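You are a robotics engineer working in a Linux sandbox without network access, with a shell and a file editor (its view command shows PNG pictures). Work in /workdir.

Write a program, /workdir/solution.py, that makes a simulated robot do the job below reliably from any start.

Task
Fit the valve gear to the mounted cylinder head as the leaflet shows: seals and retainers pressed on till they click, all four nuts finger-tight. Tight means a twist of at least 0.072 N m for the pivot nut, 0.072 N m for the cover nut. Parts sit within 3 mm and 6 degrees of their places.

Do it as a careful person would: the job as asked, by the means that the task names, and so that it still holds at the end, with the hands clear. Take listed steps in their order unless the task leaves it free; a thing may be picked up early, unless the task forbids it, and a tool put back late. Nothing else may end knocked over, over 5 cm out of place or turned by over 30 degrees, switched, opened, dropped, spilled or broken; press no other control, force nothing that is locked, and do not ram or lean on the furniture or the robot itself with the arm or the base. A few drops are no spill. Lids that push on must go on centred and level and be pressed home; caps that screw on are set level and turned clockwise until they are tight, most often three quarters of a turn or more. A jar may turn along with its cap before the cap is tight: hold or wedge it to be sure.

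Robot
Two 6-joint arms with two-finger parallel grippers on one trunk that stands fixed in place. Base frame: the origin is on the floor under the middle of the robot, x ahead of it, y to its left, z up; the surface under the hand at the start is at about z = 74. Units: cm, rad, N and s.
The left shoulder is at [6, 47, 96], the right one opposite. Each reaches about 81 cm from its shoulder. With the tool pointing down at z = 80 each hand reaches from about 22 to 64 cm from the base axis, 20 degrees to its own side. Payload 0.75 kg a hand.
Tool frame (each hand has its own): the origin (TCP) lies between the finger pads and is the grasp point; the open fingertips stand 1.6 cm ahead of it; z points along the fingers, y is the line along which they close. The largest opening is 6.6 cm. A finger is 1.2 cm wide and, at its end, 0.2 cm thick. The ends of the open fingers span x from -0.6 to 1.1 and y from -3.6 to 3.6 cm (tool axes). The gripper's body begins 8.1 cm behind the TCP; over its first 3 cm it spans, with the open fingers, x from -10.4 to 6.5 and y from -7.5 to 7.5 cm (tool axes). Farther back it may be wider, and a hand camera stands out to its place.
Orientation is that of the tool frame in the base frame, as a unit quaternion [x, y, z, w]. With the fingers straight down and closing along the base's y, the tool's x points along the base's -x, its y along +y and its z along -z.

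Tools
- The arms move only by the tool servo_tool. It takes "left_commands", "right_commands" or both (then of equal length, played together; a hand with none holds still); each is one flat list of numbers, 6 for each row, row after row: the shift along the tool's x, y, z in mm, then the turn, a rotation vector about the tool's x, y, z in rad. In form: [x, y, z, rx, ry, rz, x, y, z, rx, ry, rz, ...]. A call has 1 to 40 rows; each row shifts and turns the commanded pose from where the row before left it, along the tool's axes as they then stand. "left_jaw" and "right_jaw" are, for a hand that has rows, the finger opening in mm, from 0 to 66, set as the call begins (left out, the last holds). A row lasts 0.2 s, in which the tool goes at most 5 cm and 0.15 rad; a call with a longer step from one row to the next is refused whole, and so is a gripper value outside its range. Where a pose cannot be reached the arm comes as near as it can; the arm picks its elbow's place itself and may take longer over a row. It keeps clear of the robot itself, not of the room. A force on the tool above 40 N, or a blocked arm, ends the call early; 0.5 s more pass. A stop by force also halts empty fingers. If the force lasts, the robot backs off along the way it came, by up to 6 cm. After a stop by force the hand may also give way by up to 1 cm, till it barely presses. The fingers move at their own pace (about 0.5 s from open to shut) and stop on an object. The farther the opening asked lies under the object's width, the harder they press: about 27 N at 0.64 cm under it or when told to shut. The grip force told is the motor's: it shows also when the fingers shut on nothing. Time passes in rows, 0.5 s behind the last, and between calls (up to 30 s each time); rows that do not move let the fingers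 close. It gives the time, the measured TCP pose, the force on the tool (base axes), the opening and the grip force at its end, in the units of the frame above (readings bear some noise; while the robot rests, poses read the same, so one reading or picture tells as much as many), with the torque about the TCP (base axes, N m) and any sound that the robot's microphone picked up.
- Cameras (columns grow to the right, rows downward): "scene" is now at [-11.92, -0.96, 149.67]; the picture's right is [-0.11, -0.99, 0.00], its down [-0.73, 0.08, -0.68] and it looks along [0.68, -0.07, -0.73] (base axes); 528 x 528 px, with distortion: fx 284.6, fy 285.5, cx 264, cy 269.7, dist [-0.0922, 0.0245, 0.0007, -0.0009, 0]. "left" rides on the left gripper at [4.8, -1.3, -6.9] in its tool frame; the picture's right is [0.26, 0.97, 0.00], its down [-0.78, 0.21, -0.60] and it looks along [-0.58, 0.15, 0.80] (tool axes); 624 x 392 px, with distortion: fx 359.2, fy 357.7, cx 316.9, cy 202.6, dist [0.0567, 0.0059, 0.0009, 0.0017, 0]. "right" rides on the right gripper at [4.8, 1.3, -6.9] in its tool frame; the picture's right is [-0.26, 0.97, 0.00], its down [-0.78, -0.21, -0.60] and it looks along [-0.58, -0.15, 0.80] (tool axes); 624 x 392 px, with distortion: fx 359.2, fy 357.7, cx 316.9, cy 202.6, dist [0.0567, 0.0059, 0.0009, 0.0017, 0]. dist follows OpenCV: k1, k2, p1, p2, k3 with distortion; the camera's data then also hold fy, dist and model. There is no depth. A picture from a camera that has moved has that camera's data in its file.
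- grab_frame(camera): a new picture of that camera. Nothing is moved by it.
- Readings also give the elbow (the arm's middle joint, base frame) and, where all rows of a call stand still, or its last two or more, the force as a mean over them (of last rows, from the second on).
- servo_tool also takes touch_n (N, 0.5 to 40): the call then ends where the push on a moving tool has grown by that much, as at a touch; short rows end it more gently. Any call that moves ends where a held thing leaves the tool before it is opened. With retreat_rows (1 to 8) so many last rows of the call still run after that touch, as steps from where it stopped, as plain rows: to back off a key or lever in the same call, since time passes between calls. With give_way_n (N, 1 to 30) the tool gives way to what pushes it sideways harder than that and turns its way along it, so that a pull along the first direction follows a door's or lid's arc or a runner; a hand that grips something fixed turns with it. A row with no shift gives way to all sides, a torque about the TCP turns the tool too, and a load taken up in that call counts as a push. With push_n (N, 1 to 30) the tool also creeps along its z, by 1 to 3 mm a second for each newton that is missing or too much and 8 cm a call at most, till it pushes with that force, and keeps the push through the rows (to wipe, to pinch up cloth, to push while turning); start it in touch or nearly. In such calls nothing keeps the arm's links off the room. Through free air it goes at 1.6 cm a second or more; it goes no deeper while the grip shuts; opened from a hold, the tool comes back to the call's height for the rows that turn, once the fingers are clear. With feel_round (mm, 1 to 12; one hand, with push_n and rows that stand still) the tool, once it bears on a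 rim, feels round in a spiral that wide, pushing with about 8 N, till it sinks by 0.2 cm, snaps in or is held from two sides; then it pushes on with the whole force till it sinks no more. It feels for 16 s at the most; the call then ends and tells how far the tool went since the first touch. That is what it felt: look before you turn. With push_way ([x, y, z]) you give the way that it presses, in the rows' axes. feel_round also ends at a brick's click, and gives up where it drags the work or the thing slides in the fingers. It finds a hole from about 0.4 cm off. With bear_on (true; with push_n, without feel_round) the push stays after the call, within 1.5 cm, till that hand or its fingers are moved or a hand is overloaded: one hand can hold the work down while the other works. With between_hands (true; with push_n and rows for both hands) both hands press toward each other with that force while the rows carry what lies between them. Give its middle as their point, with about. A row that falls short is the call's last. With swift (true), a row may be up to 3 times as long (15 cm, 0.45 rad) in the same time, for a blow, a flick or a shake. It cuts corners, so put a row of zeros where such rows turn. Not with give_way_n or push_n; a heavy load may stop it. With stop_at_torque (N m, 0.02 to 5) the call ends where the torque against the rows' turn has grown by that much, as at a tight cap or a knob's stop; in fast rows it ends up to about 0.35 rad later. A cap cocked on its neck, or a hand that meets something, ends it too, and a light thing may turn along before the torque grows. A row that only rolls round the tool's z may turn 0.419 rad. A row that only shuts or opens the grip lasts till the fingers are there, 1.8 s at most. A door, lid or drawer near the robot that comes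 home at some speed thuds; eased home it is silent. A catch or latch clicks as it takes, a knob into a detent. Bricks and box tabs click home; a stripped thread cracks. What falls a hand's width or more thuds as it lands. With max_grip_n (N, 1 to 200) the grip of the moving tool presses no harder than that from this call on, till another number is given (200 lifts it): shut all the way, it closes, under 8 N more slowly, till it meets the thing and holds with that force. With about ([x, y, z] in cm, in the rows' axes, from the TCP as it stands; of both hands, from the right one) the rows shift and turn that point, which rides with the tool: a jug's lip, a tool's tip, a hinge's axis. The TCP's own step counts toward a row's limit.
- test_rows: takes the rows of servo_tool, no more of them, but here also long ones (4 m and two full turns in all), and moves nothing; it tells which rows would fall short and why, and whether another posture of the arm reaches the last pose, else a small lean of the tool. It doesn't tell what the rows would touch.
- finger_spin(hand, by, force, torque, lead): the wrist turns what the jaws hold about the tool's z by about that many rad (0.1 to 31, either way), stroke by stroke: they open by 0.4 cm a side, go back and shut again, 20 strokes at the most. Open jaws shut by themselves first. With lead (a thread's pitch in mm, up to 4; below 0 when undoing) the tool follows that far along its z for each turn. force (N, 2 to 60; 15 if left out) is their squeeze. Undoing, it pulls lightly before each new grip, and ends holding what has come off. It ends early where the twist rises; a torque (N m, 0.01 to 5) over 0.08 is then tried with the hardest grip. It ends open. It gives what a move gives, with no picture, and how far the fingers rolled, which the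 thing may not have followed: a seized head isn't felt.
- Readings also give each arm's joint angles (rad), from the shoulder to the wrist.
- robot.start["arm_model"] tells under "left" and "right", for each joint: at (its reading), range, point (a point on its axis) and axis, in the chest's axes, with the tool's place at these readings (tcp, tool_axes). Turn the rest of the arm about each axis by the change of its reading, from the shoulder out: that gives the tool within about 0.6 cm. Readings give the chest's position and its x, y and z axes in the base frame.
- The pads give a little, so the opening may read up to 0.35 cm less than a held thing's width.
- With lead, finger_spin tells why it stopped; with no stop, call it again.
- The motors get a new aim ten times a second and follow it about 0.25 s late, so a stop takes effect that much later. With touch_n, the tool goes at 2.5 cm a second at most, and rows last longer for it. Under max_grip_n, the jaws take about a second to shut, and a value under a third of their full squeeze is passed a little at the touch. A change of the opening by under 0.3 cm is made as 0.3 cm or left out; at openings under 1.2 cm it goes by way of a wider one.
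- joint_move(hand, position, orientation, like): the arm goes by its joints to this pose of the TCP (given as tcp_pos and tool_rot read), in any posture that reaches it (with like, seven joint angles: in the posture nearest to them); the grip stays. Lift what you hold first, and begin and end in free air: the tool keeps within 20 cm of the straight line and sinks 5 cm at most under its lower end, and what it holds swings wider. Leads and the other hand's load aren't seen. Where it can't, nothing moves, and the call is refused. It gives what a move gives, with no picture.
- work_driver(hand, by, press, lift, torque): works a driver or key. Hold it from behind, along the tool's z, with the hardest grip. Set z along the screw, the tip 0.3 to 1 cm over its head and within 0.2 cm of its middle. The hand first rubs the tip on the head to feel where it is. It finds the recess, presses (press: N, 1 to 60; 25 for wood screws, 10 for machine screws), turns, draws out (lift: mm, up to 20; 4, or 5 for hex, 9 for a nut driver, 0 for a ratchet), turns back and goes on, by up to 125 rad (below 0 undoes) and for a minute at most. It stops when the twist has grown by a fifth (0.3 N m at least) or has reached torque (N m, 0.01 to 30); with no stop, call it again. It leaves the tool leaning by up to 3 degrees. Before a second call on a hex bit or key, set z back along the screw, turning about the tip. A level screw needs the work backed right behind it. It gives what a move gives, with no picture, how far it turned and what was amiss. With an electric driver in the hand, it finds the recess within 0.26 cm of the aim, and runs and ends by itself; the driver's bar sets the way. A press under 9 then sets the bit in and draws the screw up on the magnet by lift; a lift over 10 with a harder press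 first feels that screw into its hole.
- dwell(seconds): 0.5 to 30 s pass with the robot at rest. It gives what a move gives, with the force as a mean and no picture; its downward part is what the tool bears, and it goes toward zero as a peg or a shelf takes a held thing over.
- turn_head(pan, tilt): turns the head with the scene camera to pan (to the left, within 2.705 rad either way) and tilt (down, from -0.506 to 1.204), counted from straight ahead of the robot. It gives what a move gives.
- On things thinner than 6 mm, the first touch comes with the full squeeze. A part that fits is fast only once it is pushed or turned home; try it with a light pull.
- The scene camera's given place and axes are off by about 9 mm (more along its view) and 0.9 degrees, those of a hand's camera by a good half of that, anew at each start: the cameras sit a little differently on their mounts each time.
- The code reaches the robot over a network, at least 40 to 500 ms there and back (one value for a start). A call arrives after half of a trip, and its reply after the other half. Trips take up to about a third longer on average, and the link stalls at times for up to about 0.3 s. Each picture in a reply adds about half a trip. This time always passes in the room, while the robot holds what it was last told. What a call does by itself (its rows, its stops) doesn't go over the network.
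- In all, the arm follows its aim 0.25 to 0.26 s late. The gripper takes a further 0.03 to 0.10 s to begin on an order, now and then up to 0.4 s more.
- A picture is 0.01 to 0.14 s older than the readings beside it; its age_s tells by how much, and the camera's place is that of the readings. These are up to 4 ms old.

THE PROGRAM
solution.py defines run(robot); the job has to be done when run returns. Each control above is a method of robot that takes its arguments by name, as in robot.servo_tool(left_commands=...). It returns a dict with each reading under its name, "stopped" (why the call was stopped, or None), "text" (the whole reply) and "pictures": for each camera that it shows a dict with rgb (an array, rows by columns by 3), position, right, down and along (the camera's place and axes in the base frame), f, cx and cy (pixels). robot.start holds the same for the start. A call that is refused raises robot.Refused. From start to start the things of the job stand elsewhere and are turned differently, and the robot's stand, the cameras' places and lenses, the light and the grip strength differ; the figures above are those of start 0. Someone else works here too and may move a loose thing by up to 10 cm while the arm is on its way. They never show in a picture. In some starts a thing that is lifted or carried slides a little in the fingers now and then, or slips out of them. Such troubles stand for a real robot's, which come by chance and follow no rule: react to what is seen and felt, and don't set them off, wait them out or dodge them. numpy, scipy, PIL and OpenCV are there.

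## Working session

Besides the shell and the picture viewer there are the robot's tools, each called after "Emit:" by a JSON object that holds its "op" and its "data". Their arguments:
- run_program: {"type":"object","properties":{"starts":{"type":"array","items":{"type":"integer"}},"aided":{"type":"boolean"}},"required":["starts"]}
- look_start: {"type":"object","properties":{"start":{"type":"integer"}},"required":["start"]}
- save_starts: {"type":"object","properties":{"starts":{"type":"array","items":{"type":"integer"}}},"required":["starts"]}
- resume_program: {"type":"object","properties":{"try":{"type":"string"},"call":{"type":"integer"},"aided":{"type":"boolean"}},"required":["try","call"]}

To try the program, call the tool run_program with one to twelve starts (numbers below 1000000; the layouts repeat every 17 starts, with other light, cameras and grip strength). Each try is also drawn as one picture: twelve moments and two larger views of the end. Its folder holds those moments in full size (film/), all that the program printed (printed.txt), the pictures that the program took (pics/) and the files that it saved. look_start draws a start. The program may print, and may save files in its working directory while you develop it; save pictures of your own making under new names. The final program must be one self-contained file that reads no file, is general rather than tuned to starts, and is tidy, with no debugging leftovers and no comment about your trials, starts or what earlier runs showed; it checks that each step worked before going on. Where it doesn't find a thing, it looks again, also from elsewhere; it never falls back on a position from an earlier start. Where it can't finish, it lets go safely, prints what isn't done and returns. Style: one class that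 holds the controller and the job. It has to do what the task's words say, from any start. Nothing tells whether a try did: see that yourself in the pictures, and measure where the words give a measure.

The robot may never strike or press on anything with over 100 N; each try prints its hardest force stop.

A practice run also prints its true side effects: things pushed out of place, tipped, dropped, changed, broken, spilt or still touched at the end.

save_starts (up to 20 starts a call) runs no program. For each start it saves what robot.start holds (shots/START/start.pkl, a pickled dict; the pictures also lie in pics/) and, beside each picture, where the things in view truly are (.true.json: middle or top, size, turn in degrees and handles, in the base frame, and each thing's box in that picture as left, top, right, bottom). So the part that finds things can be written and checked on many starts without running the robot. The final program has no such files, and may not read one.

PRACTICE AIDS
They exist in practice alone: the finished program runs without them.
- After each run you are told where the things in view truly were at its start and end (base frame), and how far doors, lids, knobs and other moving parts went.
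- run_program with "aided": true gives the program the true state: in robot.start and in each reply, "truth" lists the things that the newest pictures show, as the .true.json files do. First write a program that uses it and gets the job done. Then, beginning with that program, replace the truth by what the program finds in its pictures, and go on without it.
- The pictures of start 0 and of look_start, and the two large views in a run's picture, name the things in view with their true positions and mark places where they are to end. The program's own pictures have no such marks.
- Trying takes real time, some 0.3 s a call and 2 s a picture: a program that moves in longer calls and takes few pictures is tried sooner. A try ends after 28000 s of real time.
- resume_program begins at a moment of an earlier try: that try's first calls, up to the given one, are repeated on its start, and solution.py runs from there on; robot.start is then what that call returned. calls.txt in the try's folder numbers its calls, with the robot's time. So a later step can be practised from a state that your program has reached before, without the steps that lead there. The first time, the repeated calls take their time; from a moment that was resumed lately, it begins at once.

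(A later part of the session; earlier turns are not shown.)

```bash
cd /workdir && ls && wc -l src/* && grep -n "def seat_cost" -A45 src/g_plan.py
```

```text
dev
pics
runs
shots
solution.py
src
src_047
src_053
start0
   193 src/a_geom.py
   209 src/b_view.py
   258 src/c_parts.py
    87 src/d_arm.py
   280 src/e_drive.py
   242 src/f_see.py
   545 src/g_plan.py
   473 src/h_act.py
   358 src/i_find.py
   185 src/j_job.py
  2830 total
125:    def seat_cost(self, hold, place, spot, thing):
126-        lowest, least = self.depth_for(place, hold.place, hold.width, spot, thing)
127-        if lowest > max(min(spot.entry - 1.2, spot.gates[-1] - 0.4), spot.leave + 0.01):
128-            return math.inf
129-        for angle in range(60, 0, -6) if "nut" in spot.name else ():
130-            turned = place @ pose(UP * (spot.leave - spot.place[2, 3]), -angle * DEG) @ hold.place
131-            least = min(least, self.clearance(turned, hold.width + 0.8, thing, limit=0.6))
132-        return 0.6 * (lowest - spot.leave) + 2 * (0.6 - least) if least >= 0.14 else math.inf
133-
134-    def choices(self, arm, grip, places, moves=(), rise=0.0):
135-        """Rows of (strain, pose), best first, for the places that the arm reaches, also after moves or a rise."""
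136-        tools = np.array([move @ grip for move in (np.eye(4), *moves)])
137-        rows = [(self.strain(arm, *(place @ tools), *[shifted(place @ grip, rise * UP)] * bool(rise)), place) for place in places]
138-        return sorted([row for row in rows if row[0] < math.inf], key=lambda row: row[0])
139-
140-    @staticmethod
141-    def cheapest(rows, extra):
142-        """The row of (cost, choice) that is best once a further, slowly reckoned cost is added."""
143-        best = (math.inf, None)
144-        for cost, choice in rows:
145-            if cost >= best[0] - 0.05:
146-                break
147-            best = min(best, (cost + extra(choice), choice), key=lambda row: row[0])
148-        return best
149-
150-    @staticmethod
151-    def ranked(ways, rough, exact, count):
152-        """The best rows of (exact cost, way); a way's rough cost is no higher and quick to reckon."""
153-        rows = []
154-        for way in sorted(ways, key=rough):
155-            if rough(way) == math.inf or (len(rows) >= count and rough(way) > rows[count - 1][0]):
156-                break
157-            rows = sorted(rows + [(exact(way), way)], key=lambda row: row[0])
158-        return [row for row in rows[:count] if row[0] < math.inf]
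159-
160-    def ways_for(self, thing, higher=0.0):
161-        """For each arm and hold, the poses of the thing in which the arm reaches it."""
162-        starts = self.turns_of(thing.pose, PERIOD[thing.name])
163-        if has_toppled(thing):
164-            starts += [start @ pose(2 * thing.form.centre, axes=turn([math.pi, 0, 0])) for start in starts]
165-        ways = [Record(arm=arm, hold=hold, take=None, taking=self.choices(arm, hold.take, starts, rise=self.rise_of(thing)))
166-                for arm in self.arms for hold in self.holds_of(thing, higher)]
167-        for way in ways:
168-            way.hold.cost += 1.5 * self.shunned[way.arm.name, way.hold.kind]
169-            way.rough_take = way.taking[0][0] + way.hold.cost if way.taking else math.inf
170-        return ways
```

```bash
cd /workdir && cat /tmp/w16.py; cat dev/plantest.py; cat dev/go.sh; cat solution.py | head -50
```

```text
import os; os.environ['OMP_NUM_THREADS']='1'
exec(open('/workdir/dev/plantest.py').read().split("if __name__")[0])
for k in map(int,sys.argv[1:]):
    J=setup(k); print('== layout',k,J.head.pose[:2,3])
    J.things=[t for t in J.things if t.name in('head','leaflet')]
    for i,spot in enumerate(J.seats):
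        if 'nut' in spot.name:
            thing=J.new_thing(spot.name,pose([30,0,74])); res={}
            for arm in J.arms:
              for hold in J.holds_of(thing):
                for total in (60,45,30):
                  for strain,at in J.seatings(arm,hold.place,spot,[pose(UP,-a*DEG) for a in (total/2,total)]):
                    lowest,least=J.depth_for(at,hold.place,hold.width,spot,thing)
                    if lowest>spot.leave+.01: continue
                    for a,w in [(total,.8)]+[(a,.1) for a in range(6,total,6)]:
                        least=min(least,J.clearance(at@pose(UP*(spot.leave-spot.place[2,3]),-a*DEG)@hold.place,hold.width+w,thing,limit=.6))
                        if least<.14: break
                    if least>=.14: res.setdefault(total,[]).append((round(float(strain+hold.cost+2*(.6-least)),1),arm.name[0],round(180-lean_of(hold.place)/DEG),'AB'[hold.kind[3]],round(bearing((at@hold.place)[:3,2])/DEG),round(float(least),2)))
            for t,v in res.items(): print(' ',spot.name,spot.place[1,3],t,len(v),sorted(v)[:4])
            if not res: print(' ',spot.name,'none')
        t=J.new_thing(spot.name,J.head.pose@spot.place); t.seat=spot; J.things.append(t)
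exec(open('/workdir/dev/devjob.py').read())
def truth_of(k):
    T={}
    for f in glob.glob(f'/workdir/shots/{k}/pics/*.true.json'):
        d=json.load(open(f)); T.update({str(t['centre']):t for t in (d if isinstance(d,list) else d.get('things',d))})
    for r in glob.glob('/workdir/runs/01[46]_start*'):
        if int(r.split('start')[1])%17==k:
            for f in sorted(glob.glob(r+'/v*.pkl'))[:8 if '014' in r else 99]: T.update({str(t['centre']):t for t in Loader(open(f,'rb')).load()['truth']})
    out=[]
    for t in T.values():
        if not any(o['name']==t['name'] and norm(np.subtract(o['centre'],t['centre']))<1 for o in out): out.append(t)
    return out
def setup(k):
    J=ValveGearJob(Record(start=pickle.load(open(f'/workdir/shots/{k}/start.pkl','rb')))); J.note=lambda *a:None
    R=truth_of(k); T=[from_truth(t) for t in R if t['name'] in NAME]; rods=[p[:3,3] for n,p in T if n=='rod']; c=np.mean(rods,0); c[2]=74
    if len(rods)==1: c[1]=round((c[1]-22-2)/5)*5+24
    J.head=J.new_thing('head',pose(c+[9.5,-22,0])); J.things=[J.head,J.new_thing('stand',pose(c)),J.new_thing('sticks',J.head.pose@pose([3.1,-20.5,0]))]+[J.new_thing(n,p) for n,p in T]
    view=view_of(J.robot.start['pictures']['scene'],False); f=fit(view,head_form(),J.head.pose,[1.5,1.5,1,.02,.02,.02],reach=8); view.pose=J.head.pose@inv(f.pose)@view.pose
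    b=J.spot_in_scene(view,"leaflet",[J.head.pose@pose([x,y,0],yaw*DEG) for x in(22,30) for y in(-12,0,12) for yaw in range(-20,21,4)],[2,2,.3,.01,.01,.1],24)
    J.things.append(J.new_thing('leaflet',b.pose))
    for t in J.things:
        if t.name=='rod': t.base=J.things[1]; t.offset=inv(t.base.pose)@t.pose
    J.seats=assembly(J.head)
    for a in J.arms: a.view=view_of(J.robot.start['pictures'][a.name])
    return J
if __name__=='__main__':
  for k in map(int,sys.argv[1:]):
    J=setup(k); print('== layout',k,J.head.pose[:2,3],len(J.things)-4,'parts'); T0=time.time()
    for step in [J.seats]:
        for spot in step:
            c=[t for t in J.things if t.name==spot.name and t.seat is None]
            if not c: t=J.new_thing(spot.name,J.head.pose@spot.place); t.seat=spot; J.things.append(t); continue
            thing=max(c,key=lambda t:t.pose[1,3]*np.sign(spot.place[1,3])); out=''; t0=time.time(); at=thing.pose[:2,3]-J.head.pose[:2,3]; worst=0
            for leg in range(3):
                p=J.plan_carry(thing,spot)
                if p is None: out+=' NONE yaw %d'%np.degrees(yaw_of(thing.pose)); worst=99; break
                over=(p.hold.place[2,0]>0); tl=np.pi-lean_of(p.hold.place); hd=lambda P:round(np.degrees(bearing((P@p.hold.place)[:3,0]*(1 if over else -1)))); worst=max(worst,p.cost-2.5*(not p.final))
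                out+=' [%s t%d %s c%.1f at%s h%d>%d'%(p.arm.name[0],round(tl/DEG),'AB'[int(over)]+' skew'*(p.hold.span>p.hold.width),p.cost,apply(p.hold.place,[0,0,1.6])[:2].round(1),hd(p.start),hd(p.end))
                if p.final: out+=' drop %.1f]'%(J.depth_for(p.end,p.hold.place,p.hold.width,spot,thing)[0]-spot.place[2,3]); break
                out+=' STAGE]'; thing.pose=p.end; thing.base=None
            thing.pose=J.head.pose@spot.place; thing.seat=spot
            spot.part=thing
            try:
                if spot.name in PRESSED: J.note=lambda *a:notes.append(a); notes=[]; J.shunned.clear(); J.plan_press(spot); out+=' PRESS %s h%d t%d'%notes[0][1:]; J.shunned.clear()
                if 'nut' in spot.name: p=J.plan_strokes(spot,1.35); out+=' STROKES %s t%d %s %d'%(p.arm.name[0],round(p.tilt/DEG),'AB'[p.over],round((p.first-p.last)/DEG)); worst=max(worst,p.tilt/DEG/8)
            except Trouble as e: out+=str(e); worst=99
            if worst>4.5 or time.time()-t0>20: print('  %-9s %4.1fs'%(spot.name,time.time()-t0),at.round(1),out)
    print('  total %.0f s'%(time.time()-T0))
#!/bin/sh
# usage: go.sh [resume] [upto]
printf "import os; os.environ['OMP_NUM_THREADS']=os.environ['OPENBLAS_NUM_THREADS']='1'\nexec(open('/workdir/dev/devjob.py').read())\ncv2.setNumThreads(1)\ndef run(robot): main(robot,'%s',%s)\n" "$1" "${2:-17}" > /workdir/solution.py
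import os; os.environ['OMP_NUM_THREADS']=os.environ['OPENBLAS_NUM_THREADS']='1'
exec(open('/workdir/dev/devjob.py').read())
cv2.setNumThreads(1)
ASKEW=11
def run(robot): main(robot,'',17)
```

```bash
cd /workdir && sed -n 1,330p src/g_plan.py
```

```text
    # ----------------------------------------------------------------------- planning

    def clearance(self, tool, opening, skip=None, load=None, limit=1.5):
        """How far the hand, and a (shape, pose in the hand) that it carries, keep from the things, table and trunk."""
        gap = min(limit, apply(tool, self.shell)[:, 2].min() - TABLE - 0.6, trunk_gap(tool, opening))
        hand = fingers_form(round(min(opening, 6.6), 1), True)
        for form, place in [(hand, tool)] + ([(load[0], tool @ load[1])] if load else []):
            back, middle = inv(place), apply(place, form.centre)
            low = apply(place, form.corners)[:, 2].min()
            for thing in self.things:
                if thing is not skip and norm(middle_of(thing) - middle) < form.radius + thing.form.radius + limit:
                    cloud = self.clouds[thing.name]
                    cloud = cloud[cloud @ thing.pose[2, :3] > low - thing.pose[2, 3] - limit - 1]
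                    gap = gap_to(form, apply(back @ thing.pose, cloud), gap)
        return gap

    def room(self, arm, tool, opening, limit=1.5):
        """The clearance of a hand with what it now holds."""
        held = arm.holds
        if not held:
            return self.clearance(tool, opening, limit=limit)
        low = apply(tool @ held.place, held.thing.form.corners)[:, 2].min() - TABLE
        return min(self.clearance(tool, arm.opening, held.thing, (held.thing.form, held.place), limit), low + 0.5)

    def gap_between(self, arm, q, other_q=None):
        """How far an arm in this posture keeps from the other one, loads included."""
        sets = []
        for each, joints in ((arm, q), (self.partner(arm), self.partner(arm).q if other_q is None else other_q)):
            tool, points, _ = forward(each.links, joints + each.error[:6], True)
            loads = [[*apply(tool @ held.place, held.thing.form.centre), held.thing.form.radius] for held in [each.holds] if held]
            sets.append(np.vstack([balls_round(tool, points[2], points[3]), *loads]))
        mine, its = sets[0][:, None], sets[1]
        return (np.linalg.norm((mine - its)[..., :3], axis=2) - (mine + its)[..., 3]).min()

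    def strain(self, arm, *tools):
        """How ill a pose, and those that follow it in one motion, suit the arm; infinite out of reach."""
        worst, last = 0.0, None
        for tool in tools:
            q = self.joints_for(arm, tool)
            if (q is None or q[2] < 0.42 or q[4] < 0.2 or abs(q[5]) > 2.98
                    or (last is not None and np.abs(q - last).max() > 1.6)
                    or (tool[0, 3] < 36 and trunk_gap(forward(arm.links, q), 3) < -0.3)):
                return math.inf
            cost = (3 * (max(0.8 - q[2], 0) / 0.4) ** 2 + max(0.55 - q[4], 0) * 3 + max(abs(q[5]) - 2.8, 0) * 5
                    + 0.3 * abs(q[3]))
            worst, last = max(worst, cost if last is None else 0.6 * cost), q
        return worst

    @staticmethod
    def holds_of(thing, higher=0.0):
        """All the ways to hold a part: the tool's pose in its frame, and the pose, maybe askew, in which it is taken."""
        name, holds = thing.name, []
        tilts = np.arange(0, 76 if name == "rod" else 51, 5) * DEG
        for (x, y, z, heading, width, cost), tilt, over in itertools.product(grips_of(name), tilts, (0, 1)):
            dip = 0.56 * math.sin(tilt)
            z = min(z, dip - 0.3) if name == "gasket" else max(z + higher, dip + (0.2 if name == "cover nut" else 0.1))
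            slant = abs(tilt - 30 * DEG) if over else tilt + 30 * DEG
            deeper = pose(0.9 * math.sin(tilt) * (name == "rod" and not has_toppled(thing)) * UP)
            for skew in np.array([0, -15, 15, -30, 30] if x and name in ("plate", "cover") else [0]) * DEG:
                holds.append(Record(place=hand_pose([x, y, z], heading, tilt, over) @ deeper, width=width,
                                    take=hand_pose([x, y, z], heading + skew, tilt, over) @ deeper,
                                    kind=(x, y, heading, over, round(tilt / (20 * DEG))),
                                    span=width / math.cos(skew) + 2.2 * abs(math.tan(skew)), slant=(slant / (30 * DEG)) ** 2,
                                    cost=cost + tilt + 4 * max(tilt - 35 * DEG, 0) + 7 * abs(skew)))
        return holds

    @staticmethod
    def turns_of(place, period):
        """The poses in which a thing of this symmetry looks as it does at the place."""
        step = period or 10 * DEG
        return [place @ pose(yaw=step * k) for k in range(round(2 * math.pi / step))]

    @staticmethod
    def dip_of(tool, opening):
        """By how much a pose has to be raised to keep the fingertips off the table."""
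        return max(TABLE + 0.04 - apply(tool, fingers_form(round(opening, 1)).corners)[:, 2].min(), 0.0)

    @staticmethod
    def rise_of(thing):
        """How far a thing has to be lifted to come free."""
        if thing.seat:
            return max(TABLE + thing.seat.entry + 1.0 - thing.pose[2, 3], 1.8)
        return 4.0 if thing.base else 1.8

    def stand_off(self, arm, tool, skip):
        """A pose behind and above a grasp from which the camera sees the thing, or None."""
        for back, up in ((5, 2), (4, 4), (6, 0.5), (2, 6), (3, 1.5), (1.5, 3.5)):
            place = shifted(tool, up * UP - back * tool[:3, 2])
            _, down, along = apply(inv(place @ arm.mount), apply(tool, [0, 0, 1.6]))
            if abs(down) < 0.44 * along and self.strain(arm, tool, place) < math.inf and all(
                    self.clearance(blend(shifted(tool, 1.2 * UP), place, share), 2.5 + share, skip) > 0.4 for share in (1, 0.5)):
                return place
        return None

    def reach_cost(self, arm, thing, place, grip, width, least=0.14):
        """The cost of taking or leaving a thing at this place, with the tool at the pose grip in its frame."""
        dip = self.dip_of(place @ grip, width)
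        tool, things, gap = shifted(place @ grip, dip * UP), self.things, 1.5
        for up in (0, 1.2):
            gap = self.clearance(shifted(tool, up * UP), width + 0.9, thing, limit=gap)
            if gap < least or dip > (0.8 if thing.name == "gasket" else 0.4):
                return math.inf
        self.things = [Record(**{**vars(thing), "pose": place})]
        own = self.clearance(tool, width + 0.7, limit=0.3)
        self.things = things
        if own < least - 0.02 or self.stand_off(arm, tool, thing) is None:
            return math.inf
        return 1.5 * max(1.2 - gap, 0) ** 2 + 3 * (0.3 - own) + 12 * dip

    def depth_for(self, place, grip, width, spot, thing=None):
        """How low the hand can take a part toward its seat, and the hand's least clearance on the way."""
        lowest, least, z, step = math.inf, 0.6, spot.entry + 1, 0.6
        while step > 0.1 and lowest > spot.leave:
            gap = self.clearance(shifted(place, (z - spot.place[2, 3]) * UP) @ grip, width + 0.4, thing, limit=0.6)
            if gap >= 0.14:
                lowest, least = z, min(least, gap)
            elif lowest == math.inf:
                break
            else:
                step /= 2
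            z = max(lowest - step, spot.leave)
        return lowest, least

    def seat_cost(self, hold, place, spot, thing):
        lowest, least = self.depth_for(place, hold.place, hold.width, spot, thing)
        if lowest > max(min(spot.entry - 1.2, spot.gates[-1] - 0.4), spot.leave + 0.01):
            return math.inf
        for angle in range(60, 0, -6) if "nut" in spot.name else ():
            turned = place @ pose(UP * (spot.leave - spot.place[2, 3]), -angle * DEG) @ hold.place
            least = min(least, self.clearance(turned, hold.width + 0.8, thing, limit=0.6))
        return 0.6 * (lowest - spot.leave) + 2 * (0.6 - least) if least >= 0.14 else math.inf

    def choices(self, arm, grip, places, moves=(), rise=0.0):
        """Rows of (strain, pose), best first, for the places that the arm reaches, also after moves or a rise."""
        tools = np.array([move @ grip for move in (np.eye(4), *moves)])
        rows = [(self.strain(arm, *(place @ tools), *[shifted(place @ grip, rise * UP)] * bool(rise)), place) for place in places]
        return sorted([row for row in rows if row[0] < math.inf], key=lambda row: row[0])

    @staticmethod
    def cheapest(rows, extra):
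        """The row of (cost, choice) that is best once a further, slowly reckoned cost is added."""
        best = (math.inf, None)
        for cost, choice in rows:
            if cost >= best[0] - 0.05:
                break
            best = min(best, (cost + extra(choice), choice), key=lambda row: row[0])
        return best

    @staticmethod
    def ranked(ways, rough, exact, count):
        """The best rows of (exact cost, way); a way's rough cost is no higher and quick to reckon."""
        rows = []
        for way in sorted(ways, key=rough):
            if rough(way) == math.inf or (len(rows) >= count and rough(way) > rows[count - 1][0]):
                break
            rows = sorted(rows + [(exact(way), way)], key=lambda row: row[0])
        return [row for row in rows[:count] if row[0] < math.inf]

    def ways_for(self, thing, higher=0.0):
        """For each arm and hold, the poses of the thing in which the arm reaches it."""
        starts = self.turns_of(thing.pose, PERIOD[thing.name])
        if has_toppled(thing):
            starts += [start @ pose(2 * thing.form.centre, axes=turn([math.pi, 0, 0])) for start in starts]
        ways = [Record(arm=arm, hold=hold, take=None, taking=self.choices(arm, hold.take, starts, rise=self.rise_of(thing)))
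                for arm in self.arms for hold in self.holds_of(thing, higher)]
        for way in ways:
            way.hold.cost += 1.5 * self.shunned[way.arm.name, way.hold.kind]
            way.rough_take = way.taking[0][0] + way.hold.cost if way.taking else math.inf
        return ways

    def take_cost(self, thing, way):
        way.take = way.take or self.cheapest(way.taking,
                                             lambda at: self.reach_cost(way.arm, thing, at, way.hold.take, way.hold.span))
        return way.take[0] + way.hold.cost

    def takers(self, thing, ways, count):
        return self.ranked(ways, lambda way: way.rough_take, lambda way: self.take_cost(thing, way), count)

    def blindness(self, arm, name, hold):
        """A cost for a hold in which the camera sees a part badly: the rod's foot, the gasket's ears, the others' bores."""
        if name == "rocker" and abs(math.sin(hold.kind[2])) > 0.1:
            return math.inf
        if name not in ("gasket", "rod"):
            return hold.slant * (0.1 if name in ("cover", "pivot nut", "cover nut") else 0.6)
        view = Record(**{**vars(arm.view), "pose": hold.place @ arm.mount, "held": [(fingers_form(0.6), inv(arm.mount))]})
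        if name == "rod":
            return 0.5 * max(4 - sees(view, np.outer(np.arange(8), UP), margin=0.05).sum(), 0)
        points = self.forms["gasket"].points[::6]
        beside = np.abs(apply(inv(hold.place), points[sees(view, points, margin=0.2)])[:, 1])
        return 2.0 * (not sees(view, EARS, margin=0.2).any()) + 4.0 * (np.sum(beside > 3) < 4)

    def plan_carry(self, thing, spot):
        """How to take a thing on toward its seat: straight there, or first to a better place or stance."""
        if has_toppled(thing) and thing.name != "rod":
            return self.plan_righting(thing)
        ways = self.ways_for(thing)
        if not self.takers(thing, ways, 1):
            return None
        turns = [pose(UP, -angle * DEG) for angle in (30, 60) if "nut" in thing.name]
        for way in ways:
            way.fit, way.fitting = None, self.seatings(way.arm, way.hold.place, spot, turns)
            way.blind = self.blindness(way.arm, thing.name, way.hold)
            way.rough_fit = way.fitting[0][0] + way.blind if way.fitting else math.inf

        def fit_cost(way):
            way.fit = way.fit or self.cheapest(way.fitting, lambda at: self.seat_cost(way.hold, at, spot, thing))
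            return way.fit[0] + way.blind

        plan = None
        for cost, way in self.ranked(ways, lambda w: w.rough_take + w.rough_fit,
                                     lambda w: self.take_cost(thing, w) + fit_cost(w), 1):
            plan = Record(cost=cost, arm=way.arm, hold=way.hold, start=way.take[1], end=way.fit[1], final=True)
        if plan and (plan.cost < 4.5 or thing.name == "gasket"):
            return plan
        sides = [[way for way in ways if way.arm is arm] for arm in self.arms]
        takers = [row for side in sides for row in self.takers(thing, side, 10)]
        fitters = [row for side in sides * bool(takers)
                   for row in self.ranked(side, lambda w: w.rough_fit + w.hold.cost, lambda w: fit_cost(w) + w.hold.cost, 7)]
        return self.plan_stop(thing, takers, fitters, plan) if fitters else plan

    def plan_stop(self, thing, takers, fitters, plan):
        """Improves on a plan, if it can, by setting the thing down where a better hold can take it over."""
        rows = []
        for turns in self.free_poses(thing):
            legs = [sorted([(cost + strain, (way, at)) for cost, way in ways
                            for strain, at in self.choices(way.arm, way.hold.place, turns)[:3]], key=lambda leg: leg[0])
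                    for ways in (takers, fitters)]
            if all(legs):
                rows.append((legs[0][0][0] + legs[1][0][0] + 2.5, legs))
        for rough, legs in sorted(rows, key=lambda row: row[0])[:80]:
            if plan and rough > plan.cost - 0.3:
                break
            best = [self.cheapest(side[:6], lambda leg: self.reach_cost(leg[0].arm, thing, leg[1], leg[0].hold.place,
                                                                        leg[0].hold.width)) for side in legs]
            cost = best[0][0] + best[1][0] + 2.5
            if cost < (plan.cost if plan else math.inf):
                way, end = best[0][1]
                plan = Record(cost=cost, arm=way.arm, hold=way.hold, start=way.take[1], end=end, final=False)
        return plan

    def footprints(self, thing):
        """Points on the bench that other things stand on or over."""
        points = np.vstack([apply(other.pose, self.clouds[other.name][::5]) for other in self.things if other is not thing])
        return points * [1, 1, 0] + (TABLE + 0.1) * UP

    def free_places(self, thing, count):
        """The roomiest places of the bench for a thing, not far from the middle of the arms' reach."""
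        taken, rows, chosen = self.footprints(thing), [], []
        radius = np.linalg.norm(thing.form.corners[:, :2], axis=1).max()
        for x, y in itertools.product(np.arange(radius - 23, 10, 1.5), np.arange(radius - 38, 38 - radius, 2)):
            place = apply(self.head.pose, [x, y, 0]) * [1, 1, 0] + TABLE * UP
            room = np.linalg.norm(taken - place, axis=1).min() - 0.75 * radius
            if room > 0.8 and max(-x, abs(y) - 5) > 9 + 0.7 * radius:
                rows.append((min(room, 4.0) - 0.08 * abs(place[1]) - 0.1 * abs(place[0] - 37), place))
        for _, place in sorted(rows, key=lambda row: -row[0]):
            if len(chosen) < count and all(norm(place - other) > 4 for other in chosen):
                chosen.append(place)
        return chosen

    def free_holes(self):
        """The stand's empty holes, as seats."""
        return [seat("rod", stand, 0, y, 0.4, [3.4], 0.6, 0.12) for stand in self.things if stand.name == "stand"
                for y in (2, -2) if not any(rod.base is stand and rod.offset[1, 3] * y > 0 for rod in self.things)]

    def free_poses(self, thing):
        """Ways to leave a thing for a while, each as the poses in which it looks the same."""
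        yaws = np.arange(0, PERIOD[thing.name] or 1e-3, 15 * DEG)
        if thing.name == "rod":
            poses = [hole.base.pose @ hole.place for hole in self.free_holes()]
        elif thing.name == "gasket":
            poses = [sticks.pose @ pose(0.8 * UP, yaw) for sticks in self.things if sticks.name == "sticks" for yaw in yaws]
        else:
            taken = self.footprints(thing)
            poses = [pose(place, yaw) for place in self.free_places(thing, 11) for yaw in yaws]
            poses = [place for place in poses if gap_to(thing.form, apply(inv(place), taken), 1.0) > 0.8]
        return [self.turns_of(place, PERIOD[thing.name] or 20 * DEG) for place in poses]

    def plan_righting(self, thing):
        """How to pinch a toppled part so that the hand can then turn it upright, or nearly."""
        rows, places = [], self.free_places(thing, 5)
        for arm, (point, line, width), side, tilt, over in itertools.product(
                self.arms, pinches_of(thing.name), (1, -1), np.array([10, 20, 30, 35, 40, 45]) * DEG, (0, 1)):
            across = thing.pose[:3, :3] @ line
            axes = tool_axes(bearing(across) + side * math.pi / 2, tilt, over)
            tool = pose(apply(thing.pose, point) - 1.1 * axes[:, 2], axes=axes)
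            tool = shifted(tool, self.dip_of(tool, width) * UP)
            grip, kind = inv(thing.pose) @ tool, (round(yaw_of(tool @ pose(axes=about_y(math.pi)))), over)
            left = max(self.slant_in_hand(thing, grip)[0] - 55 * DEG, 0)
            if abs(across[2]) < 0.25:
                cost = self.strain(arm, tool, shifted(tool, 1.8 * UP)) + tilt + 1.5 * self.shunned[arm.name, kind]
                hold = Record(place=grip, take=grip, width=width, span=width, kind=kind)
                rows.append((cost + (left / (30 * DEG)) ** 2, Record(arm=arm, hold=hold, start=thing.pose, end=None,
                                                                     final=False, left=left)))

        def further(plan):
            cost = self.reach_cost(plan.arm, thing, thing.pose, plan.hold.place, plan.hold.width)
            if cost < math.inf:
                cost += self.plan_release(plan.arm, thing, plan.hold.place, plan.hold.width, places)[0]
            return cost - (plan.left / (30 * DEG)) ** 2

        cost, plan = self.cheapest(sorted(rows, key=lambda row: row[0]), further)
        return plan and Record(**vars(plan), cost=cost)

    @staticmethod
    def slant_in_hand(thing, grip):
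        """By what angle, and about which of the tool's axes, a held part leans when the fingers point down."""
        top = grip[2, :3] * (-np.sign(grip[2, 2]) if thing.name in TWO_ENDED else 1)
        return math.acos(np.clip(-top[2], -1, 1)), unit(np.cross(-UP, top))

    def plan_release(self, arm, thing, grip, width, places):
        """The cost and the tool's pose for letting a part go low over the bench, as upright as the hand can hold it."""
        (slant, axis), rows = self.slant_in_hand(thing, grip), []
        for tilt in np.unique(np.minimum(np.arange(30, 66, 5) * DEG, slant)):
            tool = pose(axes=tool_axes(0, 0, 0) @ turn(-axis * tilt))
            part = apply(tool @ inv(grip), thing.form.corners)
            low = min(part[:, 2].min(), apply(tool, fingers_form(round(width + 1.2, 1)).corners)[:, 2].min(),
                      apply(tool, self.shell)[:, 2].min() - 1.0) - 0.15
            tool, fall = shifted(tool, [*-part.mean(0)[:2], -low]), part[:, 2].min() - low
            for place, yaw in itertools.product(places * bool(fall < 1.3), np.arange(0, 360, 20) * DEG):
                at = pose(place, yaw) @ tool
                cost = self.strain(arm, at, shifted(at, -2.5 * at[:3, 2]), shifted(at, 2 * UP))
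                cost += 0.3 * max(self.head.pose[0, 3] - 13 - place[0], 0)
                rows.append((cost + ((slant - tilt) / (30 * DEG)) ** 2 + 0.5 * fall, at))

        def crowding(at):
            gap = self.clearance(at, width + 1.2, thing, (thing.form, inv(grip)), 0.5)
            return 0.0 if gap >= 0.5 else math.inf

        return self.cheapest(sorted(rows, key=lambda row: row[0]), crowding)
```

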